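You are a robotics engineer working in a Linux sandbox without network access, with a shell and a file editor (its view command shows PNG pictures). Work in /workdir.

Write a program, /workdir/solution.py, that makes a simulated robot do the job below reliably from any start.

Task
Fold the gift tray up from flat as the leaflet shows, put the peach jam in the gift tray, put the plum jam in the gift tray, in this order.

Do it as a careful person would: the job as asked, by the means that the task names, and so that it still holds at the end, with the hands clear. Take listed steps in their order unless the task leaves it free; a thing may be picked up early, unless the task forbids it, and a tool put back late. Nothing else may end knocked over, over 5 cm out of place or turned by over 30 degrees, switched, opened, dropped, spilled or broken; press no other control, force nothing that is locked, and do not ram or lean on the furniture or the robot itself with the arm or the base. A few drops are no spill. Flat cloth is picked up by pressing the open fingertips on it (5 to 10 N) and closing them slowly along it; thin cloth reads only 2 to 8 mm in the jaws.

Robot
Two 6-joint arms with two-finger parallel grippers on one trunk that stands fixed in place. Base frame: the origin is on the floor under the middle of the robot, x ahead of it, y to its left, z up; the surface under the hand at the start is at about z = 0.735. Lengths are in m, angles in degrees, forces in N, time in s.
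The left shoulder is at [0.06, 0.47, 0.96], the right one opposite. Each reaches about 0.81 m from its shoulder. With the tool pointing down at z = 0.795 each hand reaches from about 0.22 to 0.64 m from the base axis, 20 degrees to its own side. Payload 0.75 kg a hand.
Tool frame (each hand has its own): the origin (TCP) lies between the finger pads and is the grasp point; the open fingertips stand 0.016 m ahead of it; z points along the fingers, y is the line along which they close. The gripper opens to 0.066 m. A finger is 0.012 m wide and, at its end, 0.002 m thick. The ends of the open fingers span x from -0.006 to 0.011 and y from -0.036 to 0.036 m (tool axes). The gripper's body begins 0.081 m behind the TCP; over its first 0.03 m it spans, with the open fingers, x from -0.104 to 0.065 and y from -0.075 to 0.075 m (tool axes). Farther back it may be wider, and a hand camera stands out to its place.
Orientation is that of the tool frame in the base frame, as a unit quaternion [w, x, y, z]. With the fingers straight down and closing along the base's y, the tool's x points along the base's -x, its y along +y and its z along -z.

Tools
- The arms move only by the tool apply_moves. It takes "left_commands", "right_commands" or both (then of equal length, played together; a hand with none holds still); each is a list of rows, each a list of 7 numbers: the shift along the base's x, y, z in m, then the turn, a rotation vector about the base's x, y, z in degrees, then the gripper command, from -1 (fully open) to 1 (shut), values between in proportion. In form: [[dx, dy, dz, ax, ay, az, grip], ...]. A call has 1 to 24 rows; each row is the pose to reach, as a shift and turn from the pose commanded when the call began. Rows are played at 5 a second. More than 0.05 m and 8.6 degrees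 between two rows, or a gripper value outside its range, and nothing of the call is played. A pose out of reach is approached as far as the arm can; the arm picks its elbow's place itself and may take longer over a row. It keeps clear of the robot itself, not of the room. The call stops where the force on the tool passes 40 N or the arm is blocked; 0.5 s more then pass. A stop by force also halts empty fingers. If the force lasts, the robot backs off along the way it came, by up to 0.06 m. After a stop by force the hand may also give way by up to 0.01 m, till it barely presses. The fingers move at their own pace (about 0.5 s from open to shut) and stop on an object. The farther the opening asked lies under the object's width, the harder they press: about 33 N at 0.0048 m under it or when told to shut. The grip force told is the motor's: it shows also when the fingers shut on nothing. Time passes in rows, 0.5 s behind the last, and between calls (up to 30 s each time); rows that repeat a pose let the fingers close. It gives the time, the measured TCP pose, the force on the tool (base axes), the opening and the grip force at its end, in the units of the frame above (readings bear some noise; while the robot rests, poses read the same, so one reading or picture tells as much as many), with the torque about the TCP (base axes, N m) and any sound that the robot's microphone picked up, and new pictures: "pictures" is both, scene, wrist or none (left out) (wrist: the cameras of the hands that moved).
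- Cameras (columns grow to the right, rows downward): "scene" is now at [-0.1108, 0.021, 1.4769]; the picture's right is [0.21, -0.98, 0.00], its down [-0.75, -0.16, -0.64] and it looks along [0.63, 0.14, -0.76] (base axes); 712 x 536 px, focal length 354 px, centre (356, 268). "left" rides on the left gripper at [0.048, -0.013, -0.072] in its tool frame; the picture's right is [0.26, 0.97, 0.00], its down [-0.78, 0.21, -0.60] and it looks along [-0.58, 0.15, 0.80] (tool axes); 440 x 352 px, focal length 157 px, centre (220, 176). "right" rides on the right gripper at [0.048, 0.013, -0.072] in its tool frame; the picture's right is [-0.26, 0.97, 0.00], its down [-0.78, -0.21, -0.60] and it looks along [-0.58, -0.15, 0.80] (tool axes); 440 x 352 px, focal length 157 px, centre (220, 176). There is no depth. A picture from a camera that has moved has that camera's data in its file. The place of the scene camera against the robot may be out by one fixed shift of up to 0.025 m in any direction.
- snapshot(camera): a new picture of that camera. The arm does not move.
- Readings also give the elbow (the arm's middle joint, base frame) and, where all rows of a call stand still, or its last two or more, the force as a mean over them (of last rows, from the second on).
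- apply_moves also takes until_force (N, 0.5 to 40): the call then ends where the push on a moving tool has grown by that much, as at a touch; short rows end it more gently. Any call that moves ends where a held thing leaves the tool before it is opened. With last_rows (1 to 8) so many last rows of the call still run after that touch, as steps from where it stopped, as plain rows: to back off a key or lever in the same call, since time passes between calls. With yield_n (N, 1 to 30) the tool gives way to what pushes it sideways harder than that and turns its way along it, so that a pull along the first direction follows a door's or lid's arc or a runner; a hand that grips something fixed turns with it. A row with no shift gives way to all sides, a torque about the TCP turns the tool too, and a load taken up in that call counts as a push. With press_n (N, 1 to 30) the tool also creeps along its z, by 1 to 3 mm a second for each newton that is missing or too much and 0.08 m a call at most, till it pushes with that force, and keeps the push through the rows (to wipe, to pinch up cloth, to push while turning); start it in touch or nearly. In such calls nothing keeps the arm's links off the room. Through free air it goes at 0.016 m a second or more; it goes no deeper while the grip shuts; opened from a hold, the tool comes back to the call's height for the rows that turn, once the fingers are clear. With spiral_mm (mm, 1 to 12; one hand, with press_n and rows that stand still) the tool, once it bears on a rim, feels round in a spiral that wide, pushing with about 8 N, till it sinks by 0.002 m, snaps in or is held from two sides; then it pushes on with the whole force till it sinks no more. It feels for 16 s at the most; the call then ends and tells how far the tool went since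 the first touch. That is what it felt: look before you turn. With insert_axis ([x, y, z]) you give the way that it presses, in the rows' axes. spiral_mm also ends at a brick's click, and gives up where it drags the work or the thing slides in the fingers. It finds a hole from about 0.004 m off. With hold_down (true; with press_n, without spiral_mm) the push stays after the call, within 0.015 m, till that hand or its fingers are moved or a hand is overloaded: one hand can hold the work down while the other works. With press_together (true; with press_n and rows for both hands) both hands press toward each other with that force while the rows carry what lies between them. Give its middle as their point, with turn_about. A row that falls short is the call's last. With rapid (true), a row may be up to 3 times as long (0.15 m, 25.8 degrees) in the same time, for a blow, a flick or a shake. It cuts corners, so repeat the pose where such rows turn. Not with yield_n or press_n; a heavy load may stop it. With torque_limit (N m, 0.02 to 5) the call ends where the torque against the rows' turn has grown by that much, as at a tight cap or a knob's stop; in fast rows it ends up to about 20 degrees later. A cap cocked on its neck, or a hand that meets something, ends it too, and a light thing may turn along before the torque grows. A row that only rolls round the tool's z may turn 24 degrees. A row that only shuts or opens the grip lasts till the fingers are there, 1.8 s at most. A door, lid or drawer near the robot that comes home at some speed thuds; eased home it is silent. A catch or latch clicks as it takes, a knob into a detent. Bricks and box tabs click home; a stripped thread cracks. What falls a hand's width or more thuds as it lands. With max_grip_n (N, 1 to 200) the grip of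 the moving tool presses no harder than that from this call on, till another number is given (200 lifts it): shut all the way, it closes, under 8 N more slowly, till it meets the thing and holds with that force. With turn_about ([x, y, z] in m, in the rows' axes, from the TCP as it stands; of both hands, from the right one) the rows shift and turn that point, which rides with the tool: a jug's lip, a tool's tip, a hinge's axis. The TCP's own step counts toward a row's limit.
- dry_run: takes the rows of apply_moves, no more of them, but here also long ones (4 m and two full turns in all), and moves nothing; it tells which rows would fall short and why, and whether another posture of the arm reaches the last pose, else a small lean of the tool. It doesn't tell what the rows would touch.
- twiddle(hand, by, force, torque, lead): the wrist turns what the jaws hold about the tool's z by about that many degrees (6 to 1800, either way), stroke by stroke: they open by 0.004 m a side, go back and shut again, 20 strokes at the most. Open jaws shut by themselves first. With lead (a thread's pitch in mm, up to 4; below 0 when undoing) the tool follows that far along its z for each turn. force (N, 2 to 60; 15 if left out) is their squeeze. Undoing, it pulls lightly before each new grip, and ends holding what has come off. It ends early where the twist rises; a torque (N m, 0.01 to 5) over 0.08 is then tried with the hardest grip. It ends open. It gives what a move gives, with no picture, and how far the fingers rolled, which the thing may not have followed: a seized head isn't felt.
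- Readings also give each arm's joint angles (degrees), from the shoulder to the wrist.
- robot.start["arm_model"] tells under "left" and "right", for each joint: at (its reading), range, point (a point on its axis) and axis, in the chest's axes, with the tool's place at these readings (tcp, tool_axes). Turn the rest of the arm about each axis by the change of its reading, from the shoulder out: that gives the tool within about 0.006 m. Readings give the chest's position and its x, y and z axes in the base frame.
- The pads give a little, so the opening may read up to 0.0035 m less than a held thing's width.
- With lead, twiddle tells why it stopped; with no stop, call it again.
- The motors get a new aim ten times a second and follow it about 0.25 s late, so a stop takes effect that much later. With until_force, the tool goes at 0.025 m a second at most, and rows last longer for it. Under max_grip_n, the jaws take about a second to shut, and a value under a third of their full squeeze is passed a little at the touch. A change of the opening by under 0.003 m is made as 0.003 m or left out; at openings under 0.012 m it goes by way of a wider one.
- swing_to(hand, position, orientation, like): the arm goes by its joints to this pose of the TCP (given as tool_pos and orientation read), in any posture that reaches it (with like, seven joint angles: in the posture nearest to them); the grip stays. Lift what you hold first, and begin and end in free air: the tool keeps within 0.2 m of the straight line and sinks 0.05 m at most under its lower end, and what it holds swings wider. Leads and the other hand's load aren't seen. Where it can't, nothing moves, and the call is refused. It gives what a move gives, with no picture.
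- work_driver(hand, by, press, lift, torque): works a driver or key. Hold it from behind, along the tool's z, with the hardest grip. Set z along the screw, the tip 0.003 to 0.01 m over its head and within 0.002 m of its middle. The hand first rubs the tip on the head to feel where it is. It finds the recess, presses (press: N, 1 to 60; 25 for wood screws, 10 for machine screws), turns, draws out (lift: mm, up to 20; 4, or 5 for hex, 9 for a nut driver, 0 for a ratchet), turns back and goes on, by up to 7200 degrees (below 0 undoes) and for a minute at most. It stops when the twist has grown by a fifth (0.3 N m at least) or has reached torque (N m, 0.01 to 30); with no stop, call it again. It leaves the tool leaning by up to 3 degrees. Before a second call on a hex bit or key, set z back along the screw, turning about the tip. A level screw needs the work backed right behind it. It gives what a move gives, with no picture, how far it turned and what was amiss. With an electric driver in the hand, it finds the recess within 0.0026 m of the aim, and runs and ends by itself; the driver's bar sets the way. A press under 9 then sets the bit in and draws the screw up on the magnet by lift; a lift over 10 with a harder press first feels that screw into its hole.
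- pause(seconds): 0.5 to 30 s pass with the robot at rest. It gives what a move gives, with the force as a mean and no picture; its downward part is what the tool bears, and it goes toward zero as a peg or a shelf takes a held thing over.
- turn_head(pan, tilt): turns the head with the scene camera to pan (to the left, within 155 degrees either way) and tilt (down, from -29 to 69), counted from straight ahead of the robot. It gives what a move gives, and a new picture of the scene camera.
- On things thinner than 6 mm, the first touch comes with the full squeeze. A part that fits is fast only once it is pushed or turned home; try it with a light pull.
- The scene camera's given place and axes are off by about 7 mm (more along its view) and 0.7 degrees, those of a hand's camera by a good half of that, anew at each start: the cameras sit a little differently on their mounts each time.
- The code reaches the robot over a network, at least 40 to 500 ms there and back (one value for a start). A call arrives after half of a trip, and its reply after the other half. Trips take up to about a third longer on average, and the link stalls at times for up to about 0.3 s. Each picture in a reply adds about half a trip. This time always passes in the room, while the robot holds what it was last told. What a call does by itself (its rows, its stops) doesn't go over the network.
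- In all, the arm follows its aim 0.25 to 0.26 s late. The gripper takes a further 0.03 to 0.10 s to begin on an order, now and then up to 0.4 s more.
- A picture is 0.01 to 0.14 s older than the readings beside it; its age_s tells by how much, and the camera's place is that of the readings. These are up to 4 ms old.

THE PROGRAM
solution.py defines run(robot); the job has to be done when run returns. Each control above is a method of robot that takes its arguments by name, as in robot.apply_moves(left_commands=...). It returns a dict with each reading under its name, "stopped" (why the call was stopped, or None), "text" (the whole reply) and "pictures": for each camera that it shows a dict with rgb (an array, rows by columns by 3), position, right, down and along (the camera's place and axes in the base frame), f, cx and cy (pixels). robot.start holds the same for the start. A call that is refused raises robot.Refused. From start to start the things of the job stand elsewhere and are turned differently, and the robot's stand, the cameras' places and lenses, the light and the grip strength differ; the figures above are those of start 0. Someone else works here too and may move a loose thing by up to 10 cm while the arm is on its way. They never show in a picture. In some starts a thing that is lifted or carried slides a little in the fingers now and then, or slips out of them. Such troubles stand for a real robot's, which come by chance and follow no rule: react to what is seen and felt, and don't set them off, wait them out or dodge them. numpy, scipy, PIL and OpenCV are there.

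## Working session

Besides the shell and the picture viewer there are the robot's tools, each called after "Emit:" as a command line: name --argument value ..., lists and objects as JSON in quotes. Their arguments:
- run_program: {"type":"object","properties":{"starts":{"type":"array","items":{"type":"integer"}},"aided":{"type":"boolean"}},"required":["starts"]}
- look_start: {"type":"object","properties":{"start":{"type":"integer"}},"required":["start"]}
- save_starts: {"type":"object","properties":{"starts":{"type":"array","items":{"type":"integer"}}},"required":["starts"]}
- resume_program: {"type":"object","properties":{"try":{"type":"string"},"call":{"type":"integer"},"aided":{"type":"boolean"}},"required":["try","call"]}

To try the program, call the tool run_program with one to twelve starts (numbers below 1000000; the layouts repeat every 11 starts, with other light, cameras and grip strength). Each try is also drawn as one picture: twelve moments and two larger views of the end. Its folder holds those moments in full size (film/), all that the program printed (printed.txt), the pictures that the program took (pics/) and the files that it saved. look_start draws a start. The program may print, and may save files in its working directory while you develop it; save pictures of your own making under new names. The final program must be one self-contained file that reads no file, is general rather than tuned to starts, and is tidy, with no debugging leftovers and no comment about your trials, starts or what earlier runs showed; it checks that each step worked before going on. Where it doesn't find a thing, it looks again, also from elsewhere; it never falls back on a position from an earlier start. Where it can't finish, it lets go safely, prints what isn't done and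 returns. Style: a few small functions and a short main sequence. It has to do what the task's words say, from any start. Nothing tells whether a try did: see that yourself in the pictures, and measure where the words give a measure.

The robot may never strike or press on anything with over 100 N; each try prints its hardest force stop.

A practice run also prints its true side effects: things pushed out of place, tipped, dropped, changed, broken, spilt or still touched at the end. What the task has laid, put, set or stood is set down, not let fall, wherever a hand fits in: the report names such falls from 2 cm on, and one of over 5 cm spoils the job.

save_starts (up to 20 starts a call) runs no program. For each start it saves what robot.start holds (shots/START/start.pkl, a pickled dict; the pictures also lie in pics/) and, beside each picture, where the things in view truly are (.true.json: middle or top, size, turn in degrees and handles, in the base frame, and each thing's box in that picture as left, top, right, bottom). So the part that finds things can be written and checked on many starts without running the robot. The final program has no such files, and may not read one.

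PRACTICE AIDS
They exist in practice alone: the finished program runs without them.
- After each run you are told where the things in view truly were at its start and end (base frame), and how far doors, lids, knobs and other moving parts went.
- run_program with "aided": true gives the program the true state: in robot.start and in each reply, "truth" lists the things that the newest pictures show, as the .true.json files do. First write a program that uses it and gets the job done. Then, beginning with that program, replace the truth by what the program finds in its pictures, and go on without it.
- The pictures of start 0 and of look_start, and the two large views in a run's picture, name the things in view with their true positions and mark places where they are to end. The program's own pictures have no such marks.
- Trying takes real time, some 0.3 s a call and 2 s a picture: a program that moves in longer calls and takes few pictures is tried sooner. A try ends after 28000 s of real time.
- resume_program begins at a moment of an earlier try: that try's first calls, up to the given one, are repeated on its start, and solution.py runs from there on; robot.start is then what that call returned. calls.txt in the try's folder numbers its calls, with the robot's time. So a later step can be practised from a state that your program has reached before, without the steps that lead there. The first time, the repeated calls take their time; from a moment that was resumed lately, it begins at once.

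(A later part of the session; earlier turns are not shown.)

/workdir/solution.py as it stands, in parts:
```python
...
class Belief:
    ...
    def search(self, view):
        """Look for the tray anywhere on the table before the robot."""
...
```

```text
start 526213: the program ran to its end; ended at 574 s after 314 calls; force stops 0; side effects: none; picture: runs/120_start526213/film.png
truly, at the start (base frame, m): gift tray middle [0.468, -0.049, 0.736], turned 126.0 degrees; peach jam middle [0.601, 0.229, 0.782], turned 91.0 degrees; gift tray inside top [0.465, -0.052, 0.738], turned 126.0 degrees; plum jam middle [0.492, 0.242, 0.782], turned 71.0 degrees; gift tray back wall middle [0.401, -0.099, 0.736], turned to -0.0 degrees (shut 90.0, open 0.0); gift tray left back ear middle [0.47, -0.19, 0.736], turned to 0.0 degrees (shut 90.0, open 0.0); gift tray right back ear middle [0.334, -0.006, 0.736], turned to -0.0 degrees (shut 90.0, open 0.0); gift tray left outer wall middle [0.539, -0.146, 0.736], turned to 0.0 degrees (shut 90.0, open 0.0); gift tray left wall top middle [0.557, -0.17, 0.736], turned to -0.0 degrees (shut 90.0, open 0.0); gift tray right outer wall middle [0.397, 0.047, 0.736], turned to 0.0 degrees (shut 90.0, open 0.0); gift tray front wall middle [0.535, 0.0, 0.736], turned to -0.0 degrees (shut 90.0, open 0.0); gift tray left inner wall middle [0.574, -0.194, 0.736], turned to -0.0 degrees (shut 90.0, open 0.0); gift tray right wall top middle [0.379, 0.071, 0.736], turned to -0.0 degrees (shut 90.0, open 0.0); gift tray left front ear middle [0.602, -0.093, 0.736], turned to -0.0 degrees (shut 90.0, open 0.0); gift tray right inner wall middle [0.362, 0.095, 0.736], turned to -0.0 degrees (shut 90.0, open 0.0); gift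 tray right front ear middle [0.466, 0.091, 0.736], turned to -0.0 degrees (shut 90.0, open 0.0)
truly, at the end (base frame, m): gift tray middle [0.348, -0.051, 0.736], turned 90.0 degrees; peach jam middle [0.349, -0.09, 0.773], turned 52.0 degrees; gift tray inside top [0.344, -0.051, 0.738], turned 90.0 degrees; plum jam middle [0.346, -0.012, 0.773], turned 39.0 degrees; gift tray left wall top middle [0.348, -0.142, 0.79], turned to 87.0 degrees (shut 90.0, open 0.0); small jam board middle [0.546, 0.236, 0.741], turned 83.0 degrees; gift tray left outer wall middle [0.348, -0.145, 0.763], turned to 89.5 degrees (shut 90.0, open 0.0); gift tray left inner wall middle [0.348, -0.138, 0.764], turned to 92.2 degrees (shut 90.0, open 0.0); gift tray left back ear middle [0.316, -0.142, 0.762], turned to 89.5 degrees (shut 90.0, open 0.0); gift tray right wall top middle [0.348, 0.039, 0.79], turned to 87.4 degrees (shut 90.0, open 0.0); gift tray right outer wall middle [0.348, 0.042, 0.763], turned to 89.5 degrees (shut 90.0, open 0.0); gift tray right inner wall middle [0.348, 0.035, 0.764], turned to 91.8 degrees (shut 90.0, open 0.0); gift tray front wall middle [0.405, -0.051, 0.763], turned to 89.4 degrees (shut 90.0, open 0.0)
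truly, parts that move: gift tray back wall turns from 90 (shut) to 0 (open) degrees: -0 at the start, -0 to 158.4 on the way, 90 at the end; gift tray left back ear turns from 90 (shut) to 0 (open) degrees: 0 at the start, -70.6 to 140.3 on the way, 89.5 at the end; gift tray right back ear turns from 90 (shut) to 0 (open) degrees: -0 at the start, -70.6 to 139.2 on the way, 89.5 at the end; gift tray left outer wall turns from 90 (shut) to 0 (open) degrees: 0 at the start, 0 to 90.5 on the way, 89.5 at the end; gift tray left wall top turns from 90 (shut) to 0 (open) degrees: -0 at the start, -0 to 98.9 on the way, 87 at the end; gift tray right outer wall turns from 90 (shut) to 0 (open) degrees: 0 at the start, -0.1 to 90.5 on the way, 89.5 at the end; gift tray front wall turns from 90 (shut) to 0 (open) degrees: -0 at the start, -0 to 149.1 on the way, 89.4 at the end; gift tray left inner wall turns from 90 (shut) to 0 (open) degrees: -0 at the start, -0 to 109.6 on the way, 92.2 at the end
Beginning anew: the tray has changed
All done.

start 39453: the program ran to its end; ended at 679 s after 309 calls; force stops 1, the hardest at 40 N; side effects: none; picture: runs/120_start39453/film.png
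truly, at the start (base frame, m): gift tray middle [0.42, -0.04, 0.736], turned 162.0 degrees; peach jam middle [0.447, 0.326, 0.782], turned -121.0 degrees; gift tray inside top [0.419, -0.044, 0.738], turned 162.0 degrees; plum jam middle [0.532, 0.256, 0.782], turned -141.0 degrees; gift tray back wall middle [0.394, -0.119, 0.736], turned to -0.0 degrees (shut 90.0, open 0.0); gift tray right back ear middle [0.286, -0.082, 0.736], turned to -0.0 degrees (shut 90.0, open 0.0); gift tray right outer wall middle [0.306, -0.003, 0.736], turned to 0.0 degrees (shut 90.0, open 0.0); small jam board middle [0.49, 0.291, 0.741], turned -129.0 degrees; gift tray right wall top middle [0.278, 0.007, 0.736], turned to -0.0 degrees (shut 90.0, open 0.0); gift tray right inner wall middle [0.25, 0.016, 0.736], turned to -0.0 degrees (shut 90.0, open 0.0); gift tray left back ear middle [0.503, -0.154, 0.736], turned to 0.0 degrees (shut 90.0, open 0.0); gift tray right front ear middle [0.337, 0.073, 0.736], turned to -0.0 degrees (shut 90.0, open 0.0); gift tray front wall middle [0.447, 0.039, 0.736], turned to -0.0 degrees (shut 90.0, open 0.0); gift tray left outer wall middle [0.534, -0.078, 0.736], turned to 0.0 degrees (shut 90.0, open 0.0); gift tray left wall top middle [0.562, -0.088, 0.736], turned to -0.0 degrees (shut 90.0, open 0.0); gift tray left front ear middle [0.555, 0.001, 0.736], turned to -0.0 degrees (shut 90.0, open 0.0)
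truly, at the end (base frame, m): gift tray middle [0.348, -0.044, 0.736], turned 91.0 degrees; peach jam middle [0.349, -0.08, 0.773], turned -164.0 degrees; gift tray inside top [0.344, -0.044, 0.738], turned 91.0 degrees; plum jam middle [0.346, -0.001, 0.773], turned -176.0 degrees; small jam board middle [0.49, 0.291, 0.741], turned -129.0 degrees; gift tray left wall top middle [0.35, -0.134, 0.79], turned to 88.0 degrees (shut 90.0, open 0.0); gift tray left outer wall middle [0.35, -0.137, 0.763], turned to 89.5 degrees (shut 90.0, open 0.0); gift tray left inner wall middle [0.35, -0.13, 0.764], turned to 91.2 degrees (shut 90.0, open 0.0); gift tray left back ear middle [0.319, -0.134, 0.761], turned to 89.5 degrees (shut 90.0, open 0.0); gift tray right wall top middle [0.347, 0.047, 0.79], turned to 87.7 degrees (shut 90.0, open 0.0); gift tray right outer wall middle [0.346, 0.05, 0.763], turned to 89.5 degrees (shut 90.0, open 0.0); gift tray right inner wall middle [0.347, 0.043, 0.764], turned to 91.5 degrees (shut 90.0, open 0.0); gift tray front wall middle [0.405, -0.042, 0.763], turned to 89.4 degrees (shut 90.0, open 0.0); gift tray back wall middle [0.292, -0.045, 0.763], turned to 90.3 degrees (shut 90.0, open 0.0)
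truly, parts that move: gift tray back wall turns from 90 (shut) to 0 (open) degrees: -0 at the start, -0.1 to 157.7 on the way, 90.3 at the end; gift tray right back ear turns from 90 (shut) to 0 (open) degrees: -0 at the start, -68.4 to 135.2 on the way, 89.5 at the end; gift tray right outer wall turns from 90 (shut) to 0 (open) degrees: 0 at the start, 0 to 90.5 on the way, 89.5 at the end; gift tray right wall top turns from 90 (shut) to 0 (open) degrees: -0 at the start, -0 to 98.7 on the way, 87.7 at the end; gift tray right inner wall turns from 90 (shut) to 0 (open) degrees: -0 at the start, -0 to 110.3 on the way, 91.5 at the end; gift tray left back ear turns from 90 (shut) to 0 (open) degrees: 0 at the start, -68.4 to 140.4 on the way, 89.5 at the end; gift tray right front ear turns from 90 (shut) to 0 (open) degrees: -0 at the start, -39.6 to 142.5 on the way, 89.5 at the end; gift tray front wall turns from 90 (shut) to 0 (open) degrees: -0 at the start, -0 to 149.6 on the way, 89.4 at the end
Beginning anew: stopped in row 9 (left hand): the force on the tool passed its limit at 40 N (the readings are from after the stop); the commanded pose is now the measured one
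All done.

start 948714: the program ran to its end; ended at 711 s after 386 calls; force stops 3, the hardest at 40 N; side effects: none; picture: runs/120_start948714/film.png
truly, at the start (base frame, m): gift tray middle [0.451, -0.083, 0.736], turned 97.0 degrees; peach jam middle [0.389, 0.352, 0.782], turned -138.0 degrees; gift tray inside top [0.447, -0.084, 0.738], turned 97.0 degrees; plum jam middle [0.451, 0.261, 0.782], turned -158.0 degrees; gift tray back wall middle [0.369, -0.094, 0.736], turned to -0.0 degrees (shut 90.0, open 0.0); gift tray left back ear middle [0.385, -0.207, 0.736], turned to 0.0 degrees (shut 90.0, open 0.0); gift tray left outer wall middle [0.467, -0.202, 0.736], turned to 0.0 degrees (shut 90.0, open 0.0); gift tray left wall top middle [0.47, -0.232, 0.736], turned to -0.0 degrees (shut 90.0, open 0.0); gift tray front wall middle [0.534, -0.072, 0.736], turned to -0.0 degrees (shut 90.0, open 0.0); gift tray right back ear middle [0.355, 0.02, 0.736], turned to -0.0 degrees (shut 90.0, open 0.0); gift tray right outer wall middle [0.436, 0.036, 0.736], turned to 0.0 degrees (shut 90.0, open 0.0); gift tray left front ear middle [0.547, -0.186, 0.736], turned to -0.0 degrees (shut 90.0, open 0.0); gift tray left inner wall middle [0.474, -0.261, 0.736], turned to -0.0 degrees (shut 90.0, open 0.0); gift tray right wall top middle [0.432, 0.066, 0.736], turned to -0.0 degrees (shut 90.0, open 0.0); gift tray right front ear middle [0.517, 0.041, 0.736], turned to -0.0 degrees (shut 90.0, open 0.0); small jam board middle [0.42, 0.306, 0.741], turned -146.0 degrees
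truly, at the end (base frame, m): gift tray middle [0.347, -0.047, 0.736], turned 90.0 degrees; peach jam middle [0.349, -0.089, 0.773], turned 178.0 degrees; gift tray inside top [0.343, -0.047, 0.738], turned 90.0 degrees; plum jam middle [0.348, -0.005, 0.773], turned 171.0 degrees; small jam board middle [0.42, 0.306, 0.741], turned -146.0 degrees; gift tray left wall top middle [0.348, -0.138, 0.79], turned to 85.0 degrees (shut 90.0, open 0.0); gift tray left outer wall middle [0.348, -0.141, 0.763], turned to 89.5 degrees (shut 90.0, open 0.0); gift tray left inner wall middle [0.348, -0.134, 0.764], turned to 94.2 degrees (shut 90.0, open 0.0); gift tray left back ear middle [0.316, -0.138, 0.762], turned to 89.5 degrees (shut 90.0, open 0.0); gift tray right wall top middle [0.347, 0.043, 0.789], turned to 89.1 degrees (shut 90.0, open 0.0); gift tray front wall middle [0.404, -0.047, 0.763], turned to 89.4 degrees (shut 90.0, open 0.0); gift tray right outer wall middle [0.347, 0.046, 0.763], turned to 89.5 degrees (shut 90.0, open 0.0); gift tray back wall middle [0.291, -0.048, 0.763], turned to 89.8 degrees (shut 90.0, open 0.0); gift tray right inner wall middle [0.347, 0.039, 0.763], turned to 90.1 degrees (shut 90.0, open 0.0)
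truly, parts that move: gift tray back wall turns from 90 (shut) to 0 (open) degrees: -0 at the start, -0.1 to 153.9 on the way, 89.8 at the end; gift tray left back ear turns from 90 (shut) to 0 (open) degrees: 0 at the start, -55.5 to 133.4 on the way, 89.5 at the end; gift tray left outer wall turns from 90 (shut) to 0 (open) degrees: 0 at the start, 0 to 90.5 on the way, 89.5 at the end; gift tray left wall top turns from 90 (shut) to 0 (open) degrees: -0 at the start, -0 to 98.5 on the way, 85 at the end; gift tray front wall turns from 90 (shut) to 0 (open) degrees: -0 at the start, -0 to 150.7 on the way, 89.4 at the end; gift tray right back ear turns from 90 (shut) to 0 (open) degrees: -0 at the start, -55.5 to 136.8 on the way, 89.5 at the end; gift tray right outer wall turns from 90 (shut) to 0 (open) degrees: 0 at the start, 0 to 90.5 on the way, 89.5 at the end; gift tray left front ear turns from 90 (shut) to 0 (open) degrees: -0 at the start, -43.7 to 146 on the way, 89.5 at the end
Beginning anew: stopped in row 4 (left hand): the force on the tool passed its limit at 40 N (the readings are from after the stop); the commanded pose is now the measured one
Beginning anew: stopped in row 5 (left hand): the force on the tool passed its limit at 40 N (the readings are from after the stop); the commanded pose is now the measured one
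Beginning anew: stopped in row 2 (left hand): the force on the tool passed its limit at 40 N (the readings are from after the stop); the commanded pose is now the measured one
All done.

start 711918: the program ran to its end; ended at 568 s after 290 calls; force stops 0; side effects: none; picture: runs/120_start711918/film.png
truly, at the start (base frame, m): gift tray middle [0.451, -0.143, 0.736], turned -86.0 degrees; peach jam middle [0.42, 0.232, 0.782], turned -79.0 degrees; gift tray inside top [0.455, -0.143, 0.738], turned -86.0 degrees; plum jam middle [0.529, 0.239, 0.782], turned -99.0 degrees; gift tray front wall middle [0.368, -0.148, 0.736], turned to -0.0 degrees (shut 90.0, open 0.0); gift tray right front ear middle [0.377, -0.263, 0.736], turned to -0.0 degrees (shut 90.0, open 0.0); gift tray right outer wall middle [0.459, -0.263, 0.736], turned to 0.0 degrees (shut 90.0, open 0.0); gift tray left front ear middle [0.363, -0.034, 0.736], turned to -0.0 degrees (shut 90.0, open 0.0); gift tray right wall top middle [0.46, -0.293, 0.736], turned to -0.0 degrees (shut 90.0, open 0.0); gift tray back wall middle [0.534, -0.138, 0.736], turned to -0.0 degrees (shut 90.0, open 0.0); gift tray left outer wall middle [0.444, -0.023, 0.736], turned to 0.0 degrees (shut 90.0, open 0.0); gift tray right inner wall middle [0.462, -0.322, 0.736], turned to -0.0 degrees (shut 90.0, open 0.0); gift tray right back ear middle [0.54, -0.253, 0.736], turned to -0.0 degrees (shut 90.0, open 0.0); gift tray left wall top middle [0.442, 0.006, 0.736], turned to -0.0 degrees (shut 90.0, open 0.0); gift tray left back ear middle [0.526, -0.024, 0.736], turned to 0.0 degrees (shut 90.0, open 0.0); gift tray left inner wall middle [0.44, 0.036, 0.736], turned to -0.0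 degrees (shut 90.0, open 0.0)
truly, at the end (base frame, m): gift tray middle [0.348, -0.05, 0.736], turned -90.0 degrees; peach jam middle [0.347, -0.089, 0.773], turned -108.0 degrees; gift tray inside top [0.352, -0.05, 0.738], turned -90.0 degrees; plum jam middle [0.347, -0.014, 0.773], turned -132.0 degrees; small jam board middle [0.474, 0.235, 0.741], turned -87.0 degrees; gift tray right wall top middle [0.348, -0.14, 0.79], turned to 87.7 degrees (shut 90.0, open 0.0); gift tray right outer wall middle [0.348, -0.143, 0.763], turned to 89.5 degrees (shut 90.0, open 0.0); gift tray right inner wall middle [0.348, -0.136, 0.764], turned to 91.5 degrees (shut 90.0, open 0.0); gift tray right front ear middle [0.316, -0.14, 0.761], turned to 89.5 degrees (shut 90.0, open 0.0); gift tray left wall top middle [0.347, 0.041, 0.79], turned to 87.8 degrees (shut 90.0, open 0.0); gift tray left outer wall middle [0.347, 0.044, 0.763], turned to 89.5 degrees (shut 90.0, open 0.0); gift tray back wall middle [0.404, -0.05, 0.763], turned to 89.4 degrees (shut 90.0, open 0.0); gift tray front wall middle [0.291, -0.05, 0.763], turned to 90.3 degrees (shut 90.0, open 0.0); gift tray left inner wall middle [0.347, 0.037, 0.764], turned to 91.4 degrees (shut 90.0, open 0.0)
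truly, parts that move: gift tray front wall turns from 90 (shut) to 0 (open) degrees: -0 at the start, -0 to 156.9 on the way, 90.3 at the end; gift tray right front ear turns from 90 (shut) to 0 (open) degrees: -0 at the start, -65.6 to 137.2 on the way, 89.5 at the end; gift tray right outer wall turns from 90 (shut) to 0 (open) degrees: 0 at the start, 0 to 90.5 on the way, 89.5 at the end; gift tray left front ear turns from 90 (shut) to 0 (open) degrees: -0 at the start, -65.6 to 139.4 on the way, 89.5 at the end; gift tray right wall top turns from 90 (shut) to 0 (open) degrees: -0 at the start, -0.2 to 99.3 on the way, 87.7 at the end; gift tray back wall turns from 90 (shut) to 0 (open) degrees: -0 at the start, -0 to 149.5 on the way, 89.4 at the end; gift tray left outer wall turns from 90 (shut) to 0 (open) degrees: 0 at the start, -0.1 to 90.5 on the way, 89.5 at the end; gift tray right inner wall turns from 90 (shut) to 0 (open) degrees: -0 at the start, -0 to 109.5 on the way, 91.5 at the end
All done.

start 386693: the program ran to its end; ended at 692 s after 297 calls; force stops 0; side effects: none; picture: runs/120_start386693/film.png
truly, at the start (base frame, m): gift tray middle [0.462, -0.069, 0.736], turned -54.0 degrees; peach jam middle [0.392, 0.224, 0.782], turned -37.0 degrees; gift tray inside top [0.465, -0.067, 0.738], turned -54.0 degrees; plum jam middle [0.469, 0.303, 0.782], turned -57.0 degrees; gift tray left front ear middle [0.328, -0.024, 0.736], turned to -0.0 degrees (shut 90.0, open 0.0); small jam board middle [0.431, 0.263, 0.741], turned -45.0 degrees; gift tray front wall middle [0.395, -0.118, 0.736], turned to -0.0 degrees (shut 90.0, open 0.0); gift tray left outer wall middle [0.391, 0.028, 0.736], turned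 to 0.0 degrees (shut 90.0, open 0.0); gift tray left wall top middle [0.374, 0.052, 0.736], turned to -0.0 degrees (shut 90.0, open 0.0); gift tray left inner wall middle [0.357, 0.076, 0.736], turned to -0.0 degrees (shut 90.0, open 0.0); gift tray left back ear middle [0.461, 0.072, 0.736], turned to 0.0 degrees (shut 90.0, open 0.0); gift tray right front ear middle [0.463, -0.21, 0.736], turned to -0.0 degrees (shut 90.0, open 0.0); gift tray back wall middle [0.529, -0.02, 0.736], turned to -0.0 degrees (shut 90.0, open 0.0); gift tray right outer wall middle [0.532, -0.166, 0.736], turned to 0.0 degrees (shut 90.0, open 0.0); gift tray right wall top middle [0.55, -0.19, 0.736], turned to -0.0 degrees (shut 90.0, open 0.0); gift tray right inner wall middle [0.567, -0.214, 0.736], turned to -0.0 degrees (shut 90.0, open 0.0)
truly, at the end (base frame, m): gift tray middle [0.344, -0.047, 0.736], turned -89.0 degrees; peach jam middle [0.347, -0.087, 0.773], turned -63.0 degrees; gift tray inside top [0.348, -0.047, 0.738], turned -89.0 degrees; plum jam middle [0.345, -0.011, 0.773], turned -93.0 degrees; small jam board middle [0.431, 0.263, 0.741], turned -45.0 degrees; gift tray right wall top middle [0.345, -0.138, 0.79], turned to 88.2 degrees (shut 90.0, open 0.0); gift tray right outer wall middle [0.345, -0.141, 0.763], turned to 89.5 degrees (shut 90.0, open 0.0); gift tray right inner wall middle [0.345, -0.134, 0.764], turned to 91.0 degrees (shut 90.0, open 0.0); gift tray right front ear middle [0.314, -0.138, 0.761], turned to 89.5 degrees (shut 90.0, open 0.0); gift tray left wall top middle [0.343, 0.043, 0.789], turned to 90.7 degrees (shut 90.0, open 0.0); gift tray left outer wall middle [0.343, 0.046, 0.763], turned to 89.5 degrees (shut 90.0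, open 0.0); gift tray back wall middle [0.401, -0.047, 0.763], turned to 89.4 degrees (shut 90.0, open 0.0); gift tray left inner wall middle [0.343, 0.039, 0.763], turned to 88.5 degrees (shut 90.0, open 0.0); gift tray front wall middle [0.288, -0.048, 0.763], turned to 90.4 degrees (shut 90.0, open 0.0)
truly, parts that move: gift tray left front ear turns from 90 (shut) to 0 (open) degrees: -0 at the start, -68.4 to 138.4 on the way, 89.5 at the end; gift tray front wall turns from 90 (shut) to 0 (open) degrees: -0 at the start, -0 to 157.8 on the way, 90.4 at the end; gift tray left outer wall turns from 90 (shut) to 0 (open) degrees: 0 at the start, 0 to 90.5 on the way, 89.5 at the end; gift tray left wall top turns from 90 (shut) to 0 (open) degrees: -0 at the start, -0.1 to 99.1 on the way, 90.7 at the end; gift tray left inner wall turns from 90 (shut) to 0 (open) degrees: -0 at the start, -0 to 101.5 on the way, 88.5 at the end; gift tray left back ear turns from 90 (shut) to 0 (open) degrees: 0 at the start, -41.8 to 143.6 on the way, 89.5 at the end; gift tray right front ear turns from 90 (shut) to 0 (open) degrees: -0 at the start, -68.4 to 137.6 on the way, 89.5 at the end; gift tray back wall turns from 90 (shut) to 0 (open) degrees: -0 at the start, -0 to 150.2 on the way, 89.4 at the end
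All done.
```

View /workdir/runs/120_start948714/film.png

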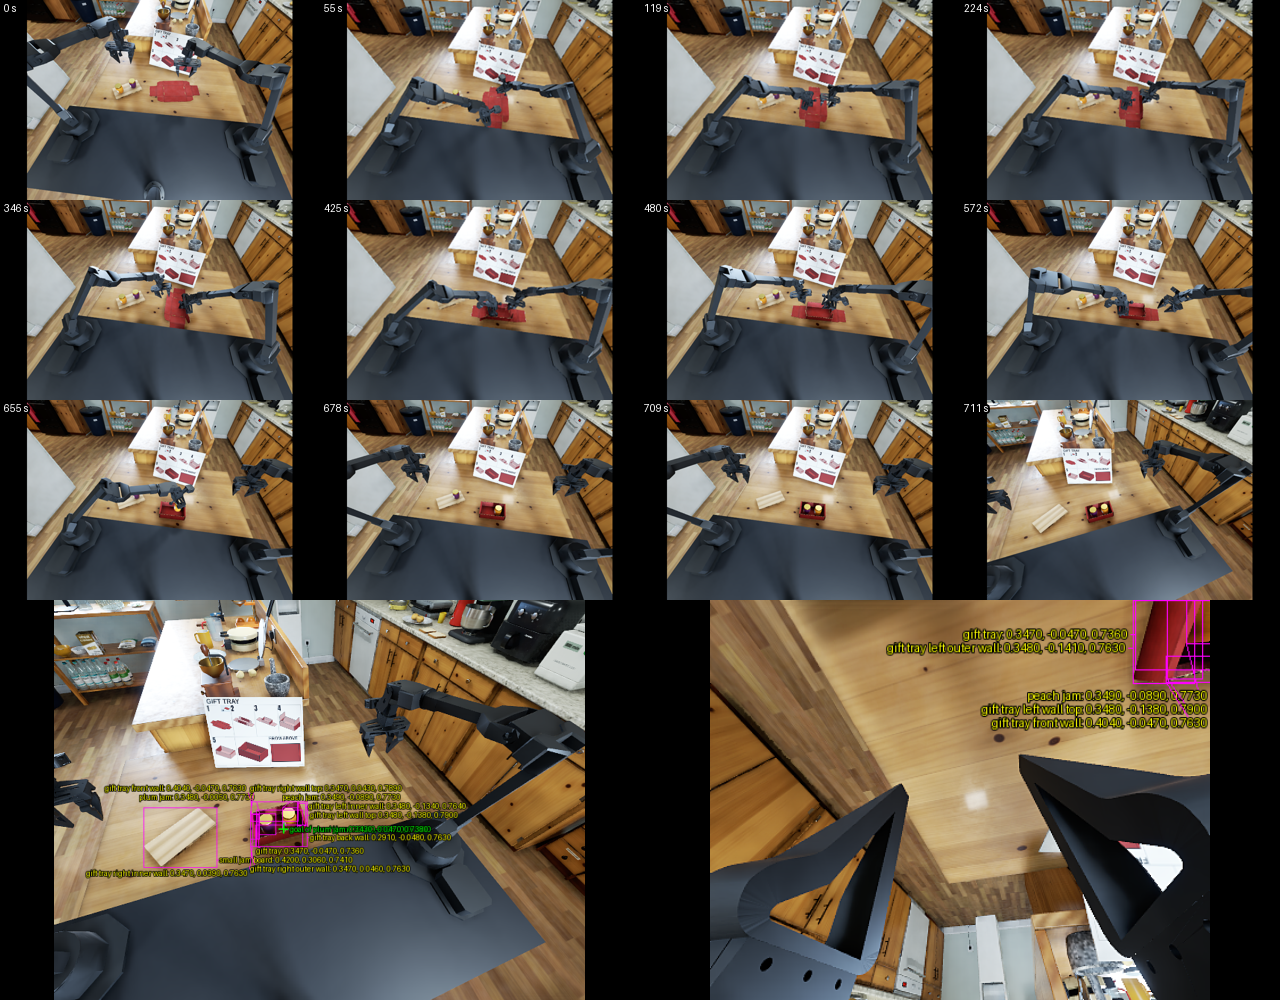

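```bash
cd /workdir; ls runs/120_start948714; for r in 948714 635064 655638 39453; do echo == $r; grep -n -i -B2 -E "stop|limit" runs/120_start$r/calls.txt | cut -c1-220 | head -24; done
```

```text
calls.txt
film
film.png
pics
printed.txt
solution.py
== 948714
== 635064
== 655638
== 39453
```

```bash
cd /workdir; sed -n 30,110p runs/120_start948714/calls.txt | cut -c1-150
```

```text
30 55.1 s apply_moves
31 56.9 s apply_moves
32 57.1 s snapshot
33 57.3 s snapshot
34 57.5 s snapshot
35 59.1 s apply_moves
36 59.9 s swing_to
37 62.6 s apply_moves
38 63.8 s apply_moves
39 64.6 s swing_to
40 69.9 s apply_moves
41 70.0 s snapshot
42 70.2 s snapshot
43 70.4 s snapshot
44 72.3 s apply_moves
45 74.2 s apply_moves
46 75.6 s apply_moves
47 76.4 s apply_moves
48 77.4 s apply_moves
49 79.1 s apply_moves
50 80.1 s apply_moves
51 85.7 s apply_moves
52 87.7 s apply_moves
53 89.6 s apply_moves
54 91.4 s apply_moves
55 92.6 s apply_moves
56 93.5 s swing_to
57 98.5 s apply_moves
58 99.7 s apply_moves
59 100.6 s swing_to
60 103.6 s apply_moves
61 103.7 s snapshot
62 107.3 s apply_moves
63 112.6 s apply_moves
64 112.7 s snapshot
65 112.9 s snapshot
66 113.1 s snapshot
67 115.2 s apply_moves
68 117.0 s apply_moves
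69 118.4 s apply_moves
70 119.2 s apply_moves
71 120.3 s apply_moves
72 121.7 s apply_moves
73 122.9 s apply_moves
74 128.5 s apply_moves
75 129.9 s apply_moves
76 132.6 s apply_moves
77 134.4 s apply_moves
78 135.8 s apply_moves
79 137.0 s apply_moves
80 137.1 s snapshot
81 137.3 s snapshot
82 139.1 s apply_moves
83 139.9 s apply_moves
84 140.9 s apply_moves
85 142.3 s apply_moves
86 143.6 s apply_moves
87 149.2 s apply_moves
88 150.6 s apply_moves
89 153.2 s apply_moves
90 155.1 s apply_moves
91 156.3 s apply_moves
92 157.7 s apply_moves
93 157.8 s snapshot
94 158.0 s snapshot
95 159.8 s apply_moves
96 160.6 s apply_moves
97 161.6 s apply_moves
98 163.1 s apply_moves
99 164.1 s apply_moves
100 169.7 s apply_moves
101 171.1 s apply_moves
102 172.7 s apply_moves
103 174.5 s apply_moves
104 176.3 s apply_moves
105 177.6 s apply_moves
106 178.4 s swing_to
107 182.7 s apply_moves
108 183.7 s apply_moves
109 184.5 s swing_to
110 187.6 s apply_moves
```

```bash
cd /workdir; cat /tmp/ps.py; python3 /tmp/ps.py 114 115 119 | tail -60; cat src/z_dev.py | head -100
```

```text
import glob,re,sys
for d in sorted(sum((glob.glob('/workdir/runs/%s*'%p) for p in sys.argv[1:]),[])):
    try: L=open(d+'/dbg.txt').read().split('\n')
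    except: continue
    L=[re.sub(r' +',' ',l).replace('[ ','[') for l in L]
    for i,l in enumerate(L):
        if ' brace ' in l and ' brace ' not in L[i+1]:
            seq=[]
            for m in L[i+1:i+9]:
                if '!!' in m: seq.append('STOP'+re.search(r'row \d+ \(\w',m)[0] if 'stopped' in m else m[:30]); break
                if 'pry_wall' not in m: break
                h=re.search(r'hold \[(.*?)\]',m); w=re.search(r'w[-+]:(\d+)',m)
                seq.append('['+(h[1] if h else '')+']')
            last=L[i+len(seq)]
            print(d.split('/')[-1][:3],d.split('start')[-1],l.split()[1],re.search(r'd \[.*?\] F\d+',l)[0],(re.search(r'\| (\(.*?\))',l) or '  ')[1],' '.join(seq[:4]+([seq[-1]] if len(seq)>4 and 'STOP' in seq[-1] else [])), '>',last.split('|')[-1][:30] if 'STOP' not in seq[-1] else '')
114 337 l d [1 1 0] F25 (422 -63 2) [7 -3 23] [6 -1 22] [4 4 26] [2 6 24] >  (423 -61 3) w-:8
114 337 l d [1 2 0] F23 (423 -61 3) [2 5 22] [1 4 22] [0 5 23] [1 4 22] >  (422 -62 2) w-:37
114 342 l d [2 -1 1] F26 (436 -84 -6) [-5 11 20] [-3 9 20] STOProw 6 (l > 
114 342 l d [-1 -1 1] F27 (438 -80 -5) [-7 13 21] [-7 11 20] STOProw 6 (l > 
114 342 l d [1 -2 1] F20 (442 -80 -4) [-5 9 20] [-3 10 18] STOProw 7 (l > 
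114 342 l d [0 0 1] F22 (420 -59 3) [-3 11 21] [-3 9 22] [1 7 24] [0 7 24] >  (421 -57 5) w-:7
114 342 l d [1 1 0] F23 (421 -57 5) [4 -1 22] [4 0 21] [4 0 24] [3 0 23] >  (421 -57 5) w-:37
114 348 l d [2 -1 2] F23 (419 -64 2) [-4 12 22] [-5 13 22] [-4 13 24] [-3 11 22] >  (420 -63 2) w-:3
114 348 l d [2 -1 2] F23 (420 -63 2) [-2 9 23] [-3 9 23] [-1 11 25] [-2 9 23] >  (420 -64 2) w-:42
114 372 l d [1 -1 0] F20 (420 -61 1) [4 1 20] [4 1 22] [3 5 24] [2 5 24] >  (421 -59 3) w-:7
114 372 l d [2 0 0] F21 (421 -59 3) [3 4 20] [2 3 20] [1 3 22] [2 4 20] >  (420 -61 2) w-:36
114 379327 l d [2 0 2] F31 (433 -83 -6) [-9 16 22] [-8 15 22] STOProw 8 (l > 
114 379327 l d [1 -4 1] F20 (434 -82 -5) [0 2 19] [-1 3 19] STOProw 4 (l > 
114 379327 l d [-1 -1 1] F20 (438 -82 -4) [-1 6 21] [-1 6 20] STOProw 10 (l > 
114 379327 l d [1 0 1] F30 (428 -67 4) [0 6 21] [0 7 20] STOProw 5 (l > 
114 379327 l d [0 -1 1] F26 (429 -63 5) [-5 14 22] [-4 15 21] [-3 12 22] [-5 13 22] >  (429 -64 5) w-:40
114 941233 l d [2 2 1] F20 (418 -63 0) [3 2 21] [3 3 23] [0 9 24] [1 8 24] >  (419 -61 1) w-:5
114 941233 l d [3 2 1] F23 (420 -62 1) [3 5 24] [2 5 23] [1 5 24] [2 5 24] >  (419 -62 1) w-:39
115 307 l d [2 2 0] F23 (422 -61 3) [3 2 22] [2 2 22] [3 3 23] [3 3 23] >  (422 -60 3) w-:2
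115 307 l d [3 1 0] F23 (423 -61 3) [0 6 21] [0 7 22] [-4 16 23] [-3 13 24] >  (423 -61 4) w-:41
115 310 l d [0 0 0] F20 (421 -43 -2) [4 2 21] [4 2 22] [3 5 23] [2 5 24] >  (422 -41 -1) w-:8
115 310 l d [2 -1 0] F26 (422 -44 -1) [1 5 19] [0 6 19] [0 9 18] [-1 7 19] >  (422 -46 -1) w-:39
115 314 l d [1 0 0] F22 (419 -68 2) [4 0 21] [4 -1 22] [3 4 25] [2 2 23] >  (421 -66 3) w-:5
115 314 l d [2 1 0] F19 (421 -67 3) [-1 9 21] [-1 8 20] [-1 10 22] [0 8 22] >  (421 -66 4) w-:37
115 342 l d [3 -2 1] F18 (424 -71 -2) [-1 4 18] [-2 4 18] [-4 10 20] [-2 9 20] >  (427 -68 -1) w-:6
115 342 l d [6 0 1] F19 (427 -68 -1) [1 4 20] [2 4 19] [-5 13 21] [-5 12 21] >  (428 -68 -0) w-:36
115 346 l d [1 -1 2] F29 (409 -35 -1) [-7 14 21] [-7 13 21] [-4 14 23] [-4 14 22] >  (413 -34 1) w-:30
115 353 l d [1 -4 2] F21 (423 -71 -1) [-2 9 18] [-3 9 20] [-3 11 21] [-3 10 22] >  (427 -69 1) w-:8
115 353 l d [4 -3 2] F21 (427 -69 1) [-3 7 21] [-1 6 20] [-3 8 20] [-2 7 20] >  (427 -70 1) w-:37
115 379327 l d [2 1 2] F22 (418 -61 4) [-1 7 22] [-1 7 23] [-1 10 24] [-1 12 25] >  (420 -59 5) w-:8
115 379327 l d [3 1 1] F23 (420 -59 5) [4 0 22] [4 -1 21] [4 2 21] [4 2 21] >  (419 -60 5) w-:36
115 388 l d [0 1 1] F20 (426 -66 -1) [5 -2 21] [4 0 25] [3 4 27] [3 4 26] >  (428 -63 1) w-:9
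115 388 l d [2 2 1] F23 (428 -65 1) [0 6 25] [-1 5 22] [0 8 24] [-1 7 23] >  (428 -66 1) w-:36
119 307 l d [2 0 0] F22 (421 -64 2) [-3 10 20] [-2 10 19] [-2 11 22] [-2 11 22] >  (424 -62 4) w-:9
119 307 l d [4 0 0] F28 (424 -63 3) [-5 15 20] [-5 14 20] [-4 11 19] [0 7 19] >  (423 -66 2) w-:36
119 325 l d [0 -1 1] F22 (417 -73 6) [-4 11 20] [-3 10 20] [-2 11 19] [-3 13 18] >  (420 -70 8) w-:9
119 325 l d [3 -2 1] F22 (420 -70 8) [1 3 23] [1 2 21] [1 5 22] [1 3 22] >  (419 -72 7) w-:37
119 376 l d [1 0 0] F23 (423 -43 -1) [7 -3 22] [5 0 23] [2 4 23] [3 4 22] >  (424 -42 0) 
119 376 l d [1 0 0] F21 (424 -42 0) [5 1 21] STOProw 4 (l > 
119 376 l d [0 0 0] F22 (423 -29 -1) [-3 10 20] [-3 9 20] [-2 10 20] [-3 8 21] >  (426 -26 1) w-:6
119 376 l d [2 0 0] F22 (426 -26 1) [1 5 21] [-1 6 20] [0 7 21] [-1 7 21] >  (426 -28 0) w-:39
119 388 l d [1 0 1] F19 (425 -66 1) [0 5 20] [0 5 22] [1 7 23] [1 6 24] >  (427 -63 3) w-:8
119 388 l d [2 0 1] F23 (427 -65 3) [-1 8 22] [-2 8 22] [-2 9 20] [-3 10 22] >  (428 -67 3) w-:38


# ======================= DEV ONLY =======================
import pickle as _pk, time as _time, sys as _sys
from PIL import Image as _Im
np.set_printoptions(precision=3, suppress=True, linewidth=200)
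_N = [0]; _T = {}; _OFF = [np.zeros(3)]
_NAMES = ['back wall','front wall','right back ear','right front ear','left back ear','left front ear','right outer wall','right wall top','right inner wall','left outer wall','left wall top','left inner wall']
_SHORT = 'w+ w- e++ e+- e-+ e-- o+ t+ i+ o- t- i-'.split()
def _log(*a):
    with open('dbg.txt', 'a') as f: print(*a, file=f)
def _truth(cell):
    g = _T.get('gift tray')
    if not g: return None
    yaw = g['yaw']; a = np.array([_T.get('gift tray ' + n, {}).get('now', 0) for n in _NAMES], float)
    if abs(wrap(yaw - cell.belief.mean[2])) > 90: a = a[[1,0,5,4,3,2,9,10,11,6,7,8]]; yaw += 180
    return np.r_[g['centre'][:2], cell.belief.mean[2] + wrap(yaw - cell.belief.mean[2]), a]
def _fmt(s):
    if s is None: return ''
    return '(%.0f %.0f %.0f) ' % (s[0]*1000, s[1]*1000, s[2]) + ' '.join('%s%.0f' % (n + ':', a) for n, a in zip(_SHORT, s[3:15]) if abs(a) > 1.5)
def _dump(cell):
    d = {k: v for k, v in cell.__dict__.items() if k not in ('robot', 'now', 'left', 'right', 'arms', 'belief')}
    arms = [dict({k: v for k, v in a.__dict__.items() if k not in ('cell', 'chain', 'row')}, row=(tuple(a.row.aim),) + tuple(a.row[1:]), chain=a.chain.__dict__) for a in cell.arms]
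    _pk.dump((d, cell.belief.__dict__, arms, _T), open('state%03d.pkl' % _N[0], 'wb'))
def _load(robot, path):
    d, b, arms, T = _pk.load(open(path, 'rb')); _N[0] = int(path[-7:-4]); _T.update(T)
    cell = Cell.__new__(Cell); cell.__dict__.update(d); cell.robot, cell.now = robot, robot.start
    cell.belief = Belief(); cell.belief.__dict__.update(b); out = []
    for a in arms:
        arm = Arm.__new__(Arm); arm.__dict__.update(a); arm.cell = cell; arm.chain = Chain.__new__(Chain); arm.chain.__dict__.update(a['chain'])
        arm.row = Row(Aim(*a['row'][0]), *a['row'][1:]); out.append(arm)
    cell.left, cell.right = cell.arms = tuple(out)
    return cell
_call0 = Cell.call; _HEARD = []
def _call(cell, name, **k):
    _dump(cell)
    try: r = _call0(cell, name, **k)
    except Trouble as t: _log('REFUSED', name, t); raise
    _N[0] += 1
    if _N[0] > 750: raise RuntimeError('call cap')
    for t in r.get('truth') or []: _T[t['name']] = t
    extra = [l[:160] for l in r['text'].split('\n') if name in ('apply_moves', 'swing_to', 'pause') and not l.startswith(('left_', 'right_', 'clock', 'chest', 'head pan', 'left joints', 'right joints', 'stops so far'))]
    if extra: _log('  #%d !!' % _N[0], *extra)
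    return r
Cell.call = _call
_play0 = Cell.play
def _play(cell, aims, *a, **k):
    try: _play0(cell, aims, *a, **k)
    finally:
        f = _sys._getframe(1)
        while f.f_code.co_name in ('move', 'fly', 'travel', 'wrapped'): f = f.f_back
        m = cell.belief.mean; Y = turned(UP * m[2]).T
        for arm in aims:
            tip = arm.aim_of(arm.read_joints() + arm.offsets, 0).tip
            _log('  #%d %s %s' % (_N[0], arm.name[0], f.f_code.co_name), np.round(1000 * Y @ (arm.aim.tip - vec(m[0], m[1], TABLE))).astype(int), 'd', np.round(1000 * Y @ (tip - arm.aim.tip)).astype(int),
                 'F%.0f' % norm(arm.read('wrist_force')), 'w%.1f' % arm.width(), ('hold %s' % np.round(Y @ cell.other(arm).read('wrist_force')).astype(int)) if len(aims) == 1 and cell.other(arm).aim.resting else '', '|', _fmt(_truth(cell)))
Cell.play = _play
def _overlay(view, est, name):
    cam = corrected(view, est); im = cv2.resize(view['rgb'], None, fx=2, fy=2, interpolation=cv2.INTER_CUBIC)
    for o, a, b, n, shape in panels(est):
        P = o + (shape[:, :1] * a + shape[:, 1:] * b) / 1000
        if ((P - cam['position']) @ cam['along']).min() > 0.012: cv2.polylines(im, [np.round(((project(cam, P) + .5) * 2 - .5) * 16).astype('i4')], True, (0, 255, 255), 1, cv2.LINE_AA, 4)
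    _Im.fromarray(im).save(name, quality=85)
_fine0 = Belief.fine_fit; _CELL = []
def _fine(b, views, prior, est):
    t0 = _time.time(); mean, cov = _fine0(b, views, prior, est); cell = _CELL[0]
    _pk.dump((dict(b.__dict__), [{k: v for k, v in w.items() if k not in ('redness', 'ratio', 'lit', 'vote')} for w in views], _truth(cell)), open('look%03d.pkl' % _N[0], 'wb'))
    _log(' LOOK #%d %s agr %.2f %.2f' % (_N[0], ''.join(v['name'][0] for v in views), *agreement(views, mean)), _fmt(mean), np.round(mean[18:21], 1), np.round(mean[24:27], 1))
    _log(' TRUE', _fmt(_truth(cell)))
    for v in views: _overlay(v, mean, 'o%03d_%s.jpg' % (_N[0], v['name']))
    return mean, cov
Belief.fine_fit = _fine
_init0 = Cell.__init__
def _init(cell, robot):
    _init0(cell, robot); _CELL[:] = [cell]
    for t in robot.start.get('truth') or []: _T[t['name']] = t
Cell.__init__ = _init
def _trace(name):
    f = globals()[name]
    def wrapped(*a, **k):
        _log('STEP #%d' % _N[0], name, *[x.name if isinstance(x, Arm) else x for x in a[1:] if isinstance(x, (Arm, str, int))])
        try: return f(*a, **k)
        except Trouble as t: _log('TROUBLE #%d' % _N[0], name, t); raise
    globals()[name] = wrapped
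for _n in 'drag_tray shove_blank carry_tray fold_wall fold_ears fold_end fold_tray pack_jar'.split():
    if _n in globals(): _trace(_n)
def _resume(robot, path):
    cell = _load(robot, path); _CELL[:] = [cell]; return cell
_spot0 = spot_jar
def spot_jar(view, kind, *rise):
    t = _spot0(view, kind, *rise); g = _T.get(kind + ' jam', {})
    _Im.fromarray(view['rgb']).save('j%03d_%s.png' % (_N[0], view['name']))
    _pk.dump(({k: v for k, v in view.items() if k not in ('redness', 'ratio', 'lit', 'vote')}, kind, rise, dict(_T)), open('jar%03d_%s.pkl' % (_N[0], kind), 'wb'))
    _log(' JAR #%d' % _N[0], kind, view['name'], None if t is None else np.round(t * 1000).astype(int), 'true', g.get('centre'), 'tilt', g.get('tilt'))
    return t
```

```bash
cd /workdir; python3 - <<'E'
import random,glob,re
used={int(re.search(r'start(\d+)',d)[1]) for d in glob.glob('runs/*start*')}
random.seed(20271227)
for b in range(5):
    out=[]
    for k in range(11):
        while True:
            s=random.randrange(1000,1000000)
            if s%11==k and s not in used: break
        used.add(s); out.append(s)
    print(out)
E
cmp solution.py dev/final_v2.py && echo same
```

```text
[977317, 882795, 53275, 60514, 368944, 859435, 176369, 583964, 116234, 864279, 650033]
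[87802, 756174, 465038, 591198, 856750, 760523, 457408, 714666, 384733, 917629, 837110]
[397727, 670528, 86737, 786008, 957268, 1963, 743540, 771800, 707770, 353439, 949706]
[948530, 413359, 505672, 899198, 943507, 725004, 646344, 527578, 763716, 470545, 912361]
[608586, 399037, 556745, 253245, 104911, 327772, 394136, 661470, 832400, 76855, 163569]
same
```

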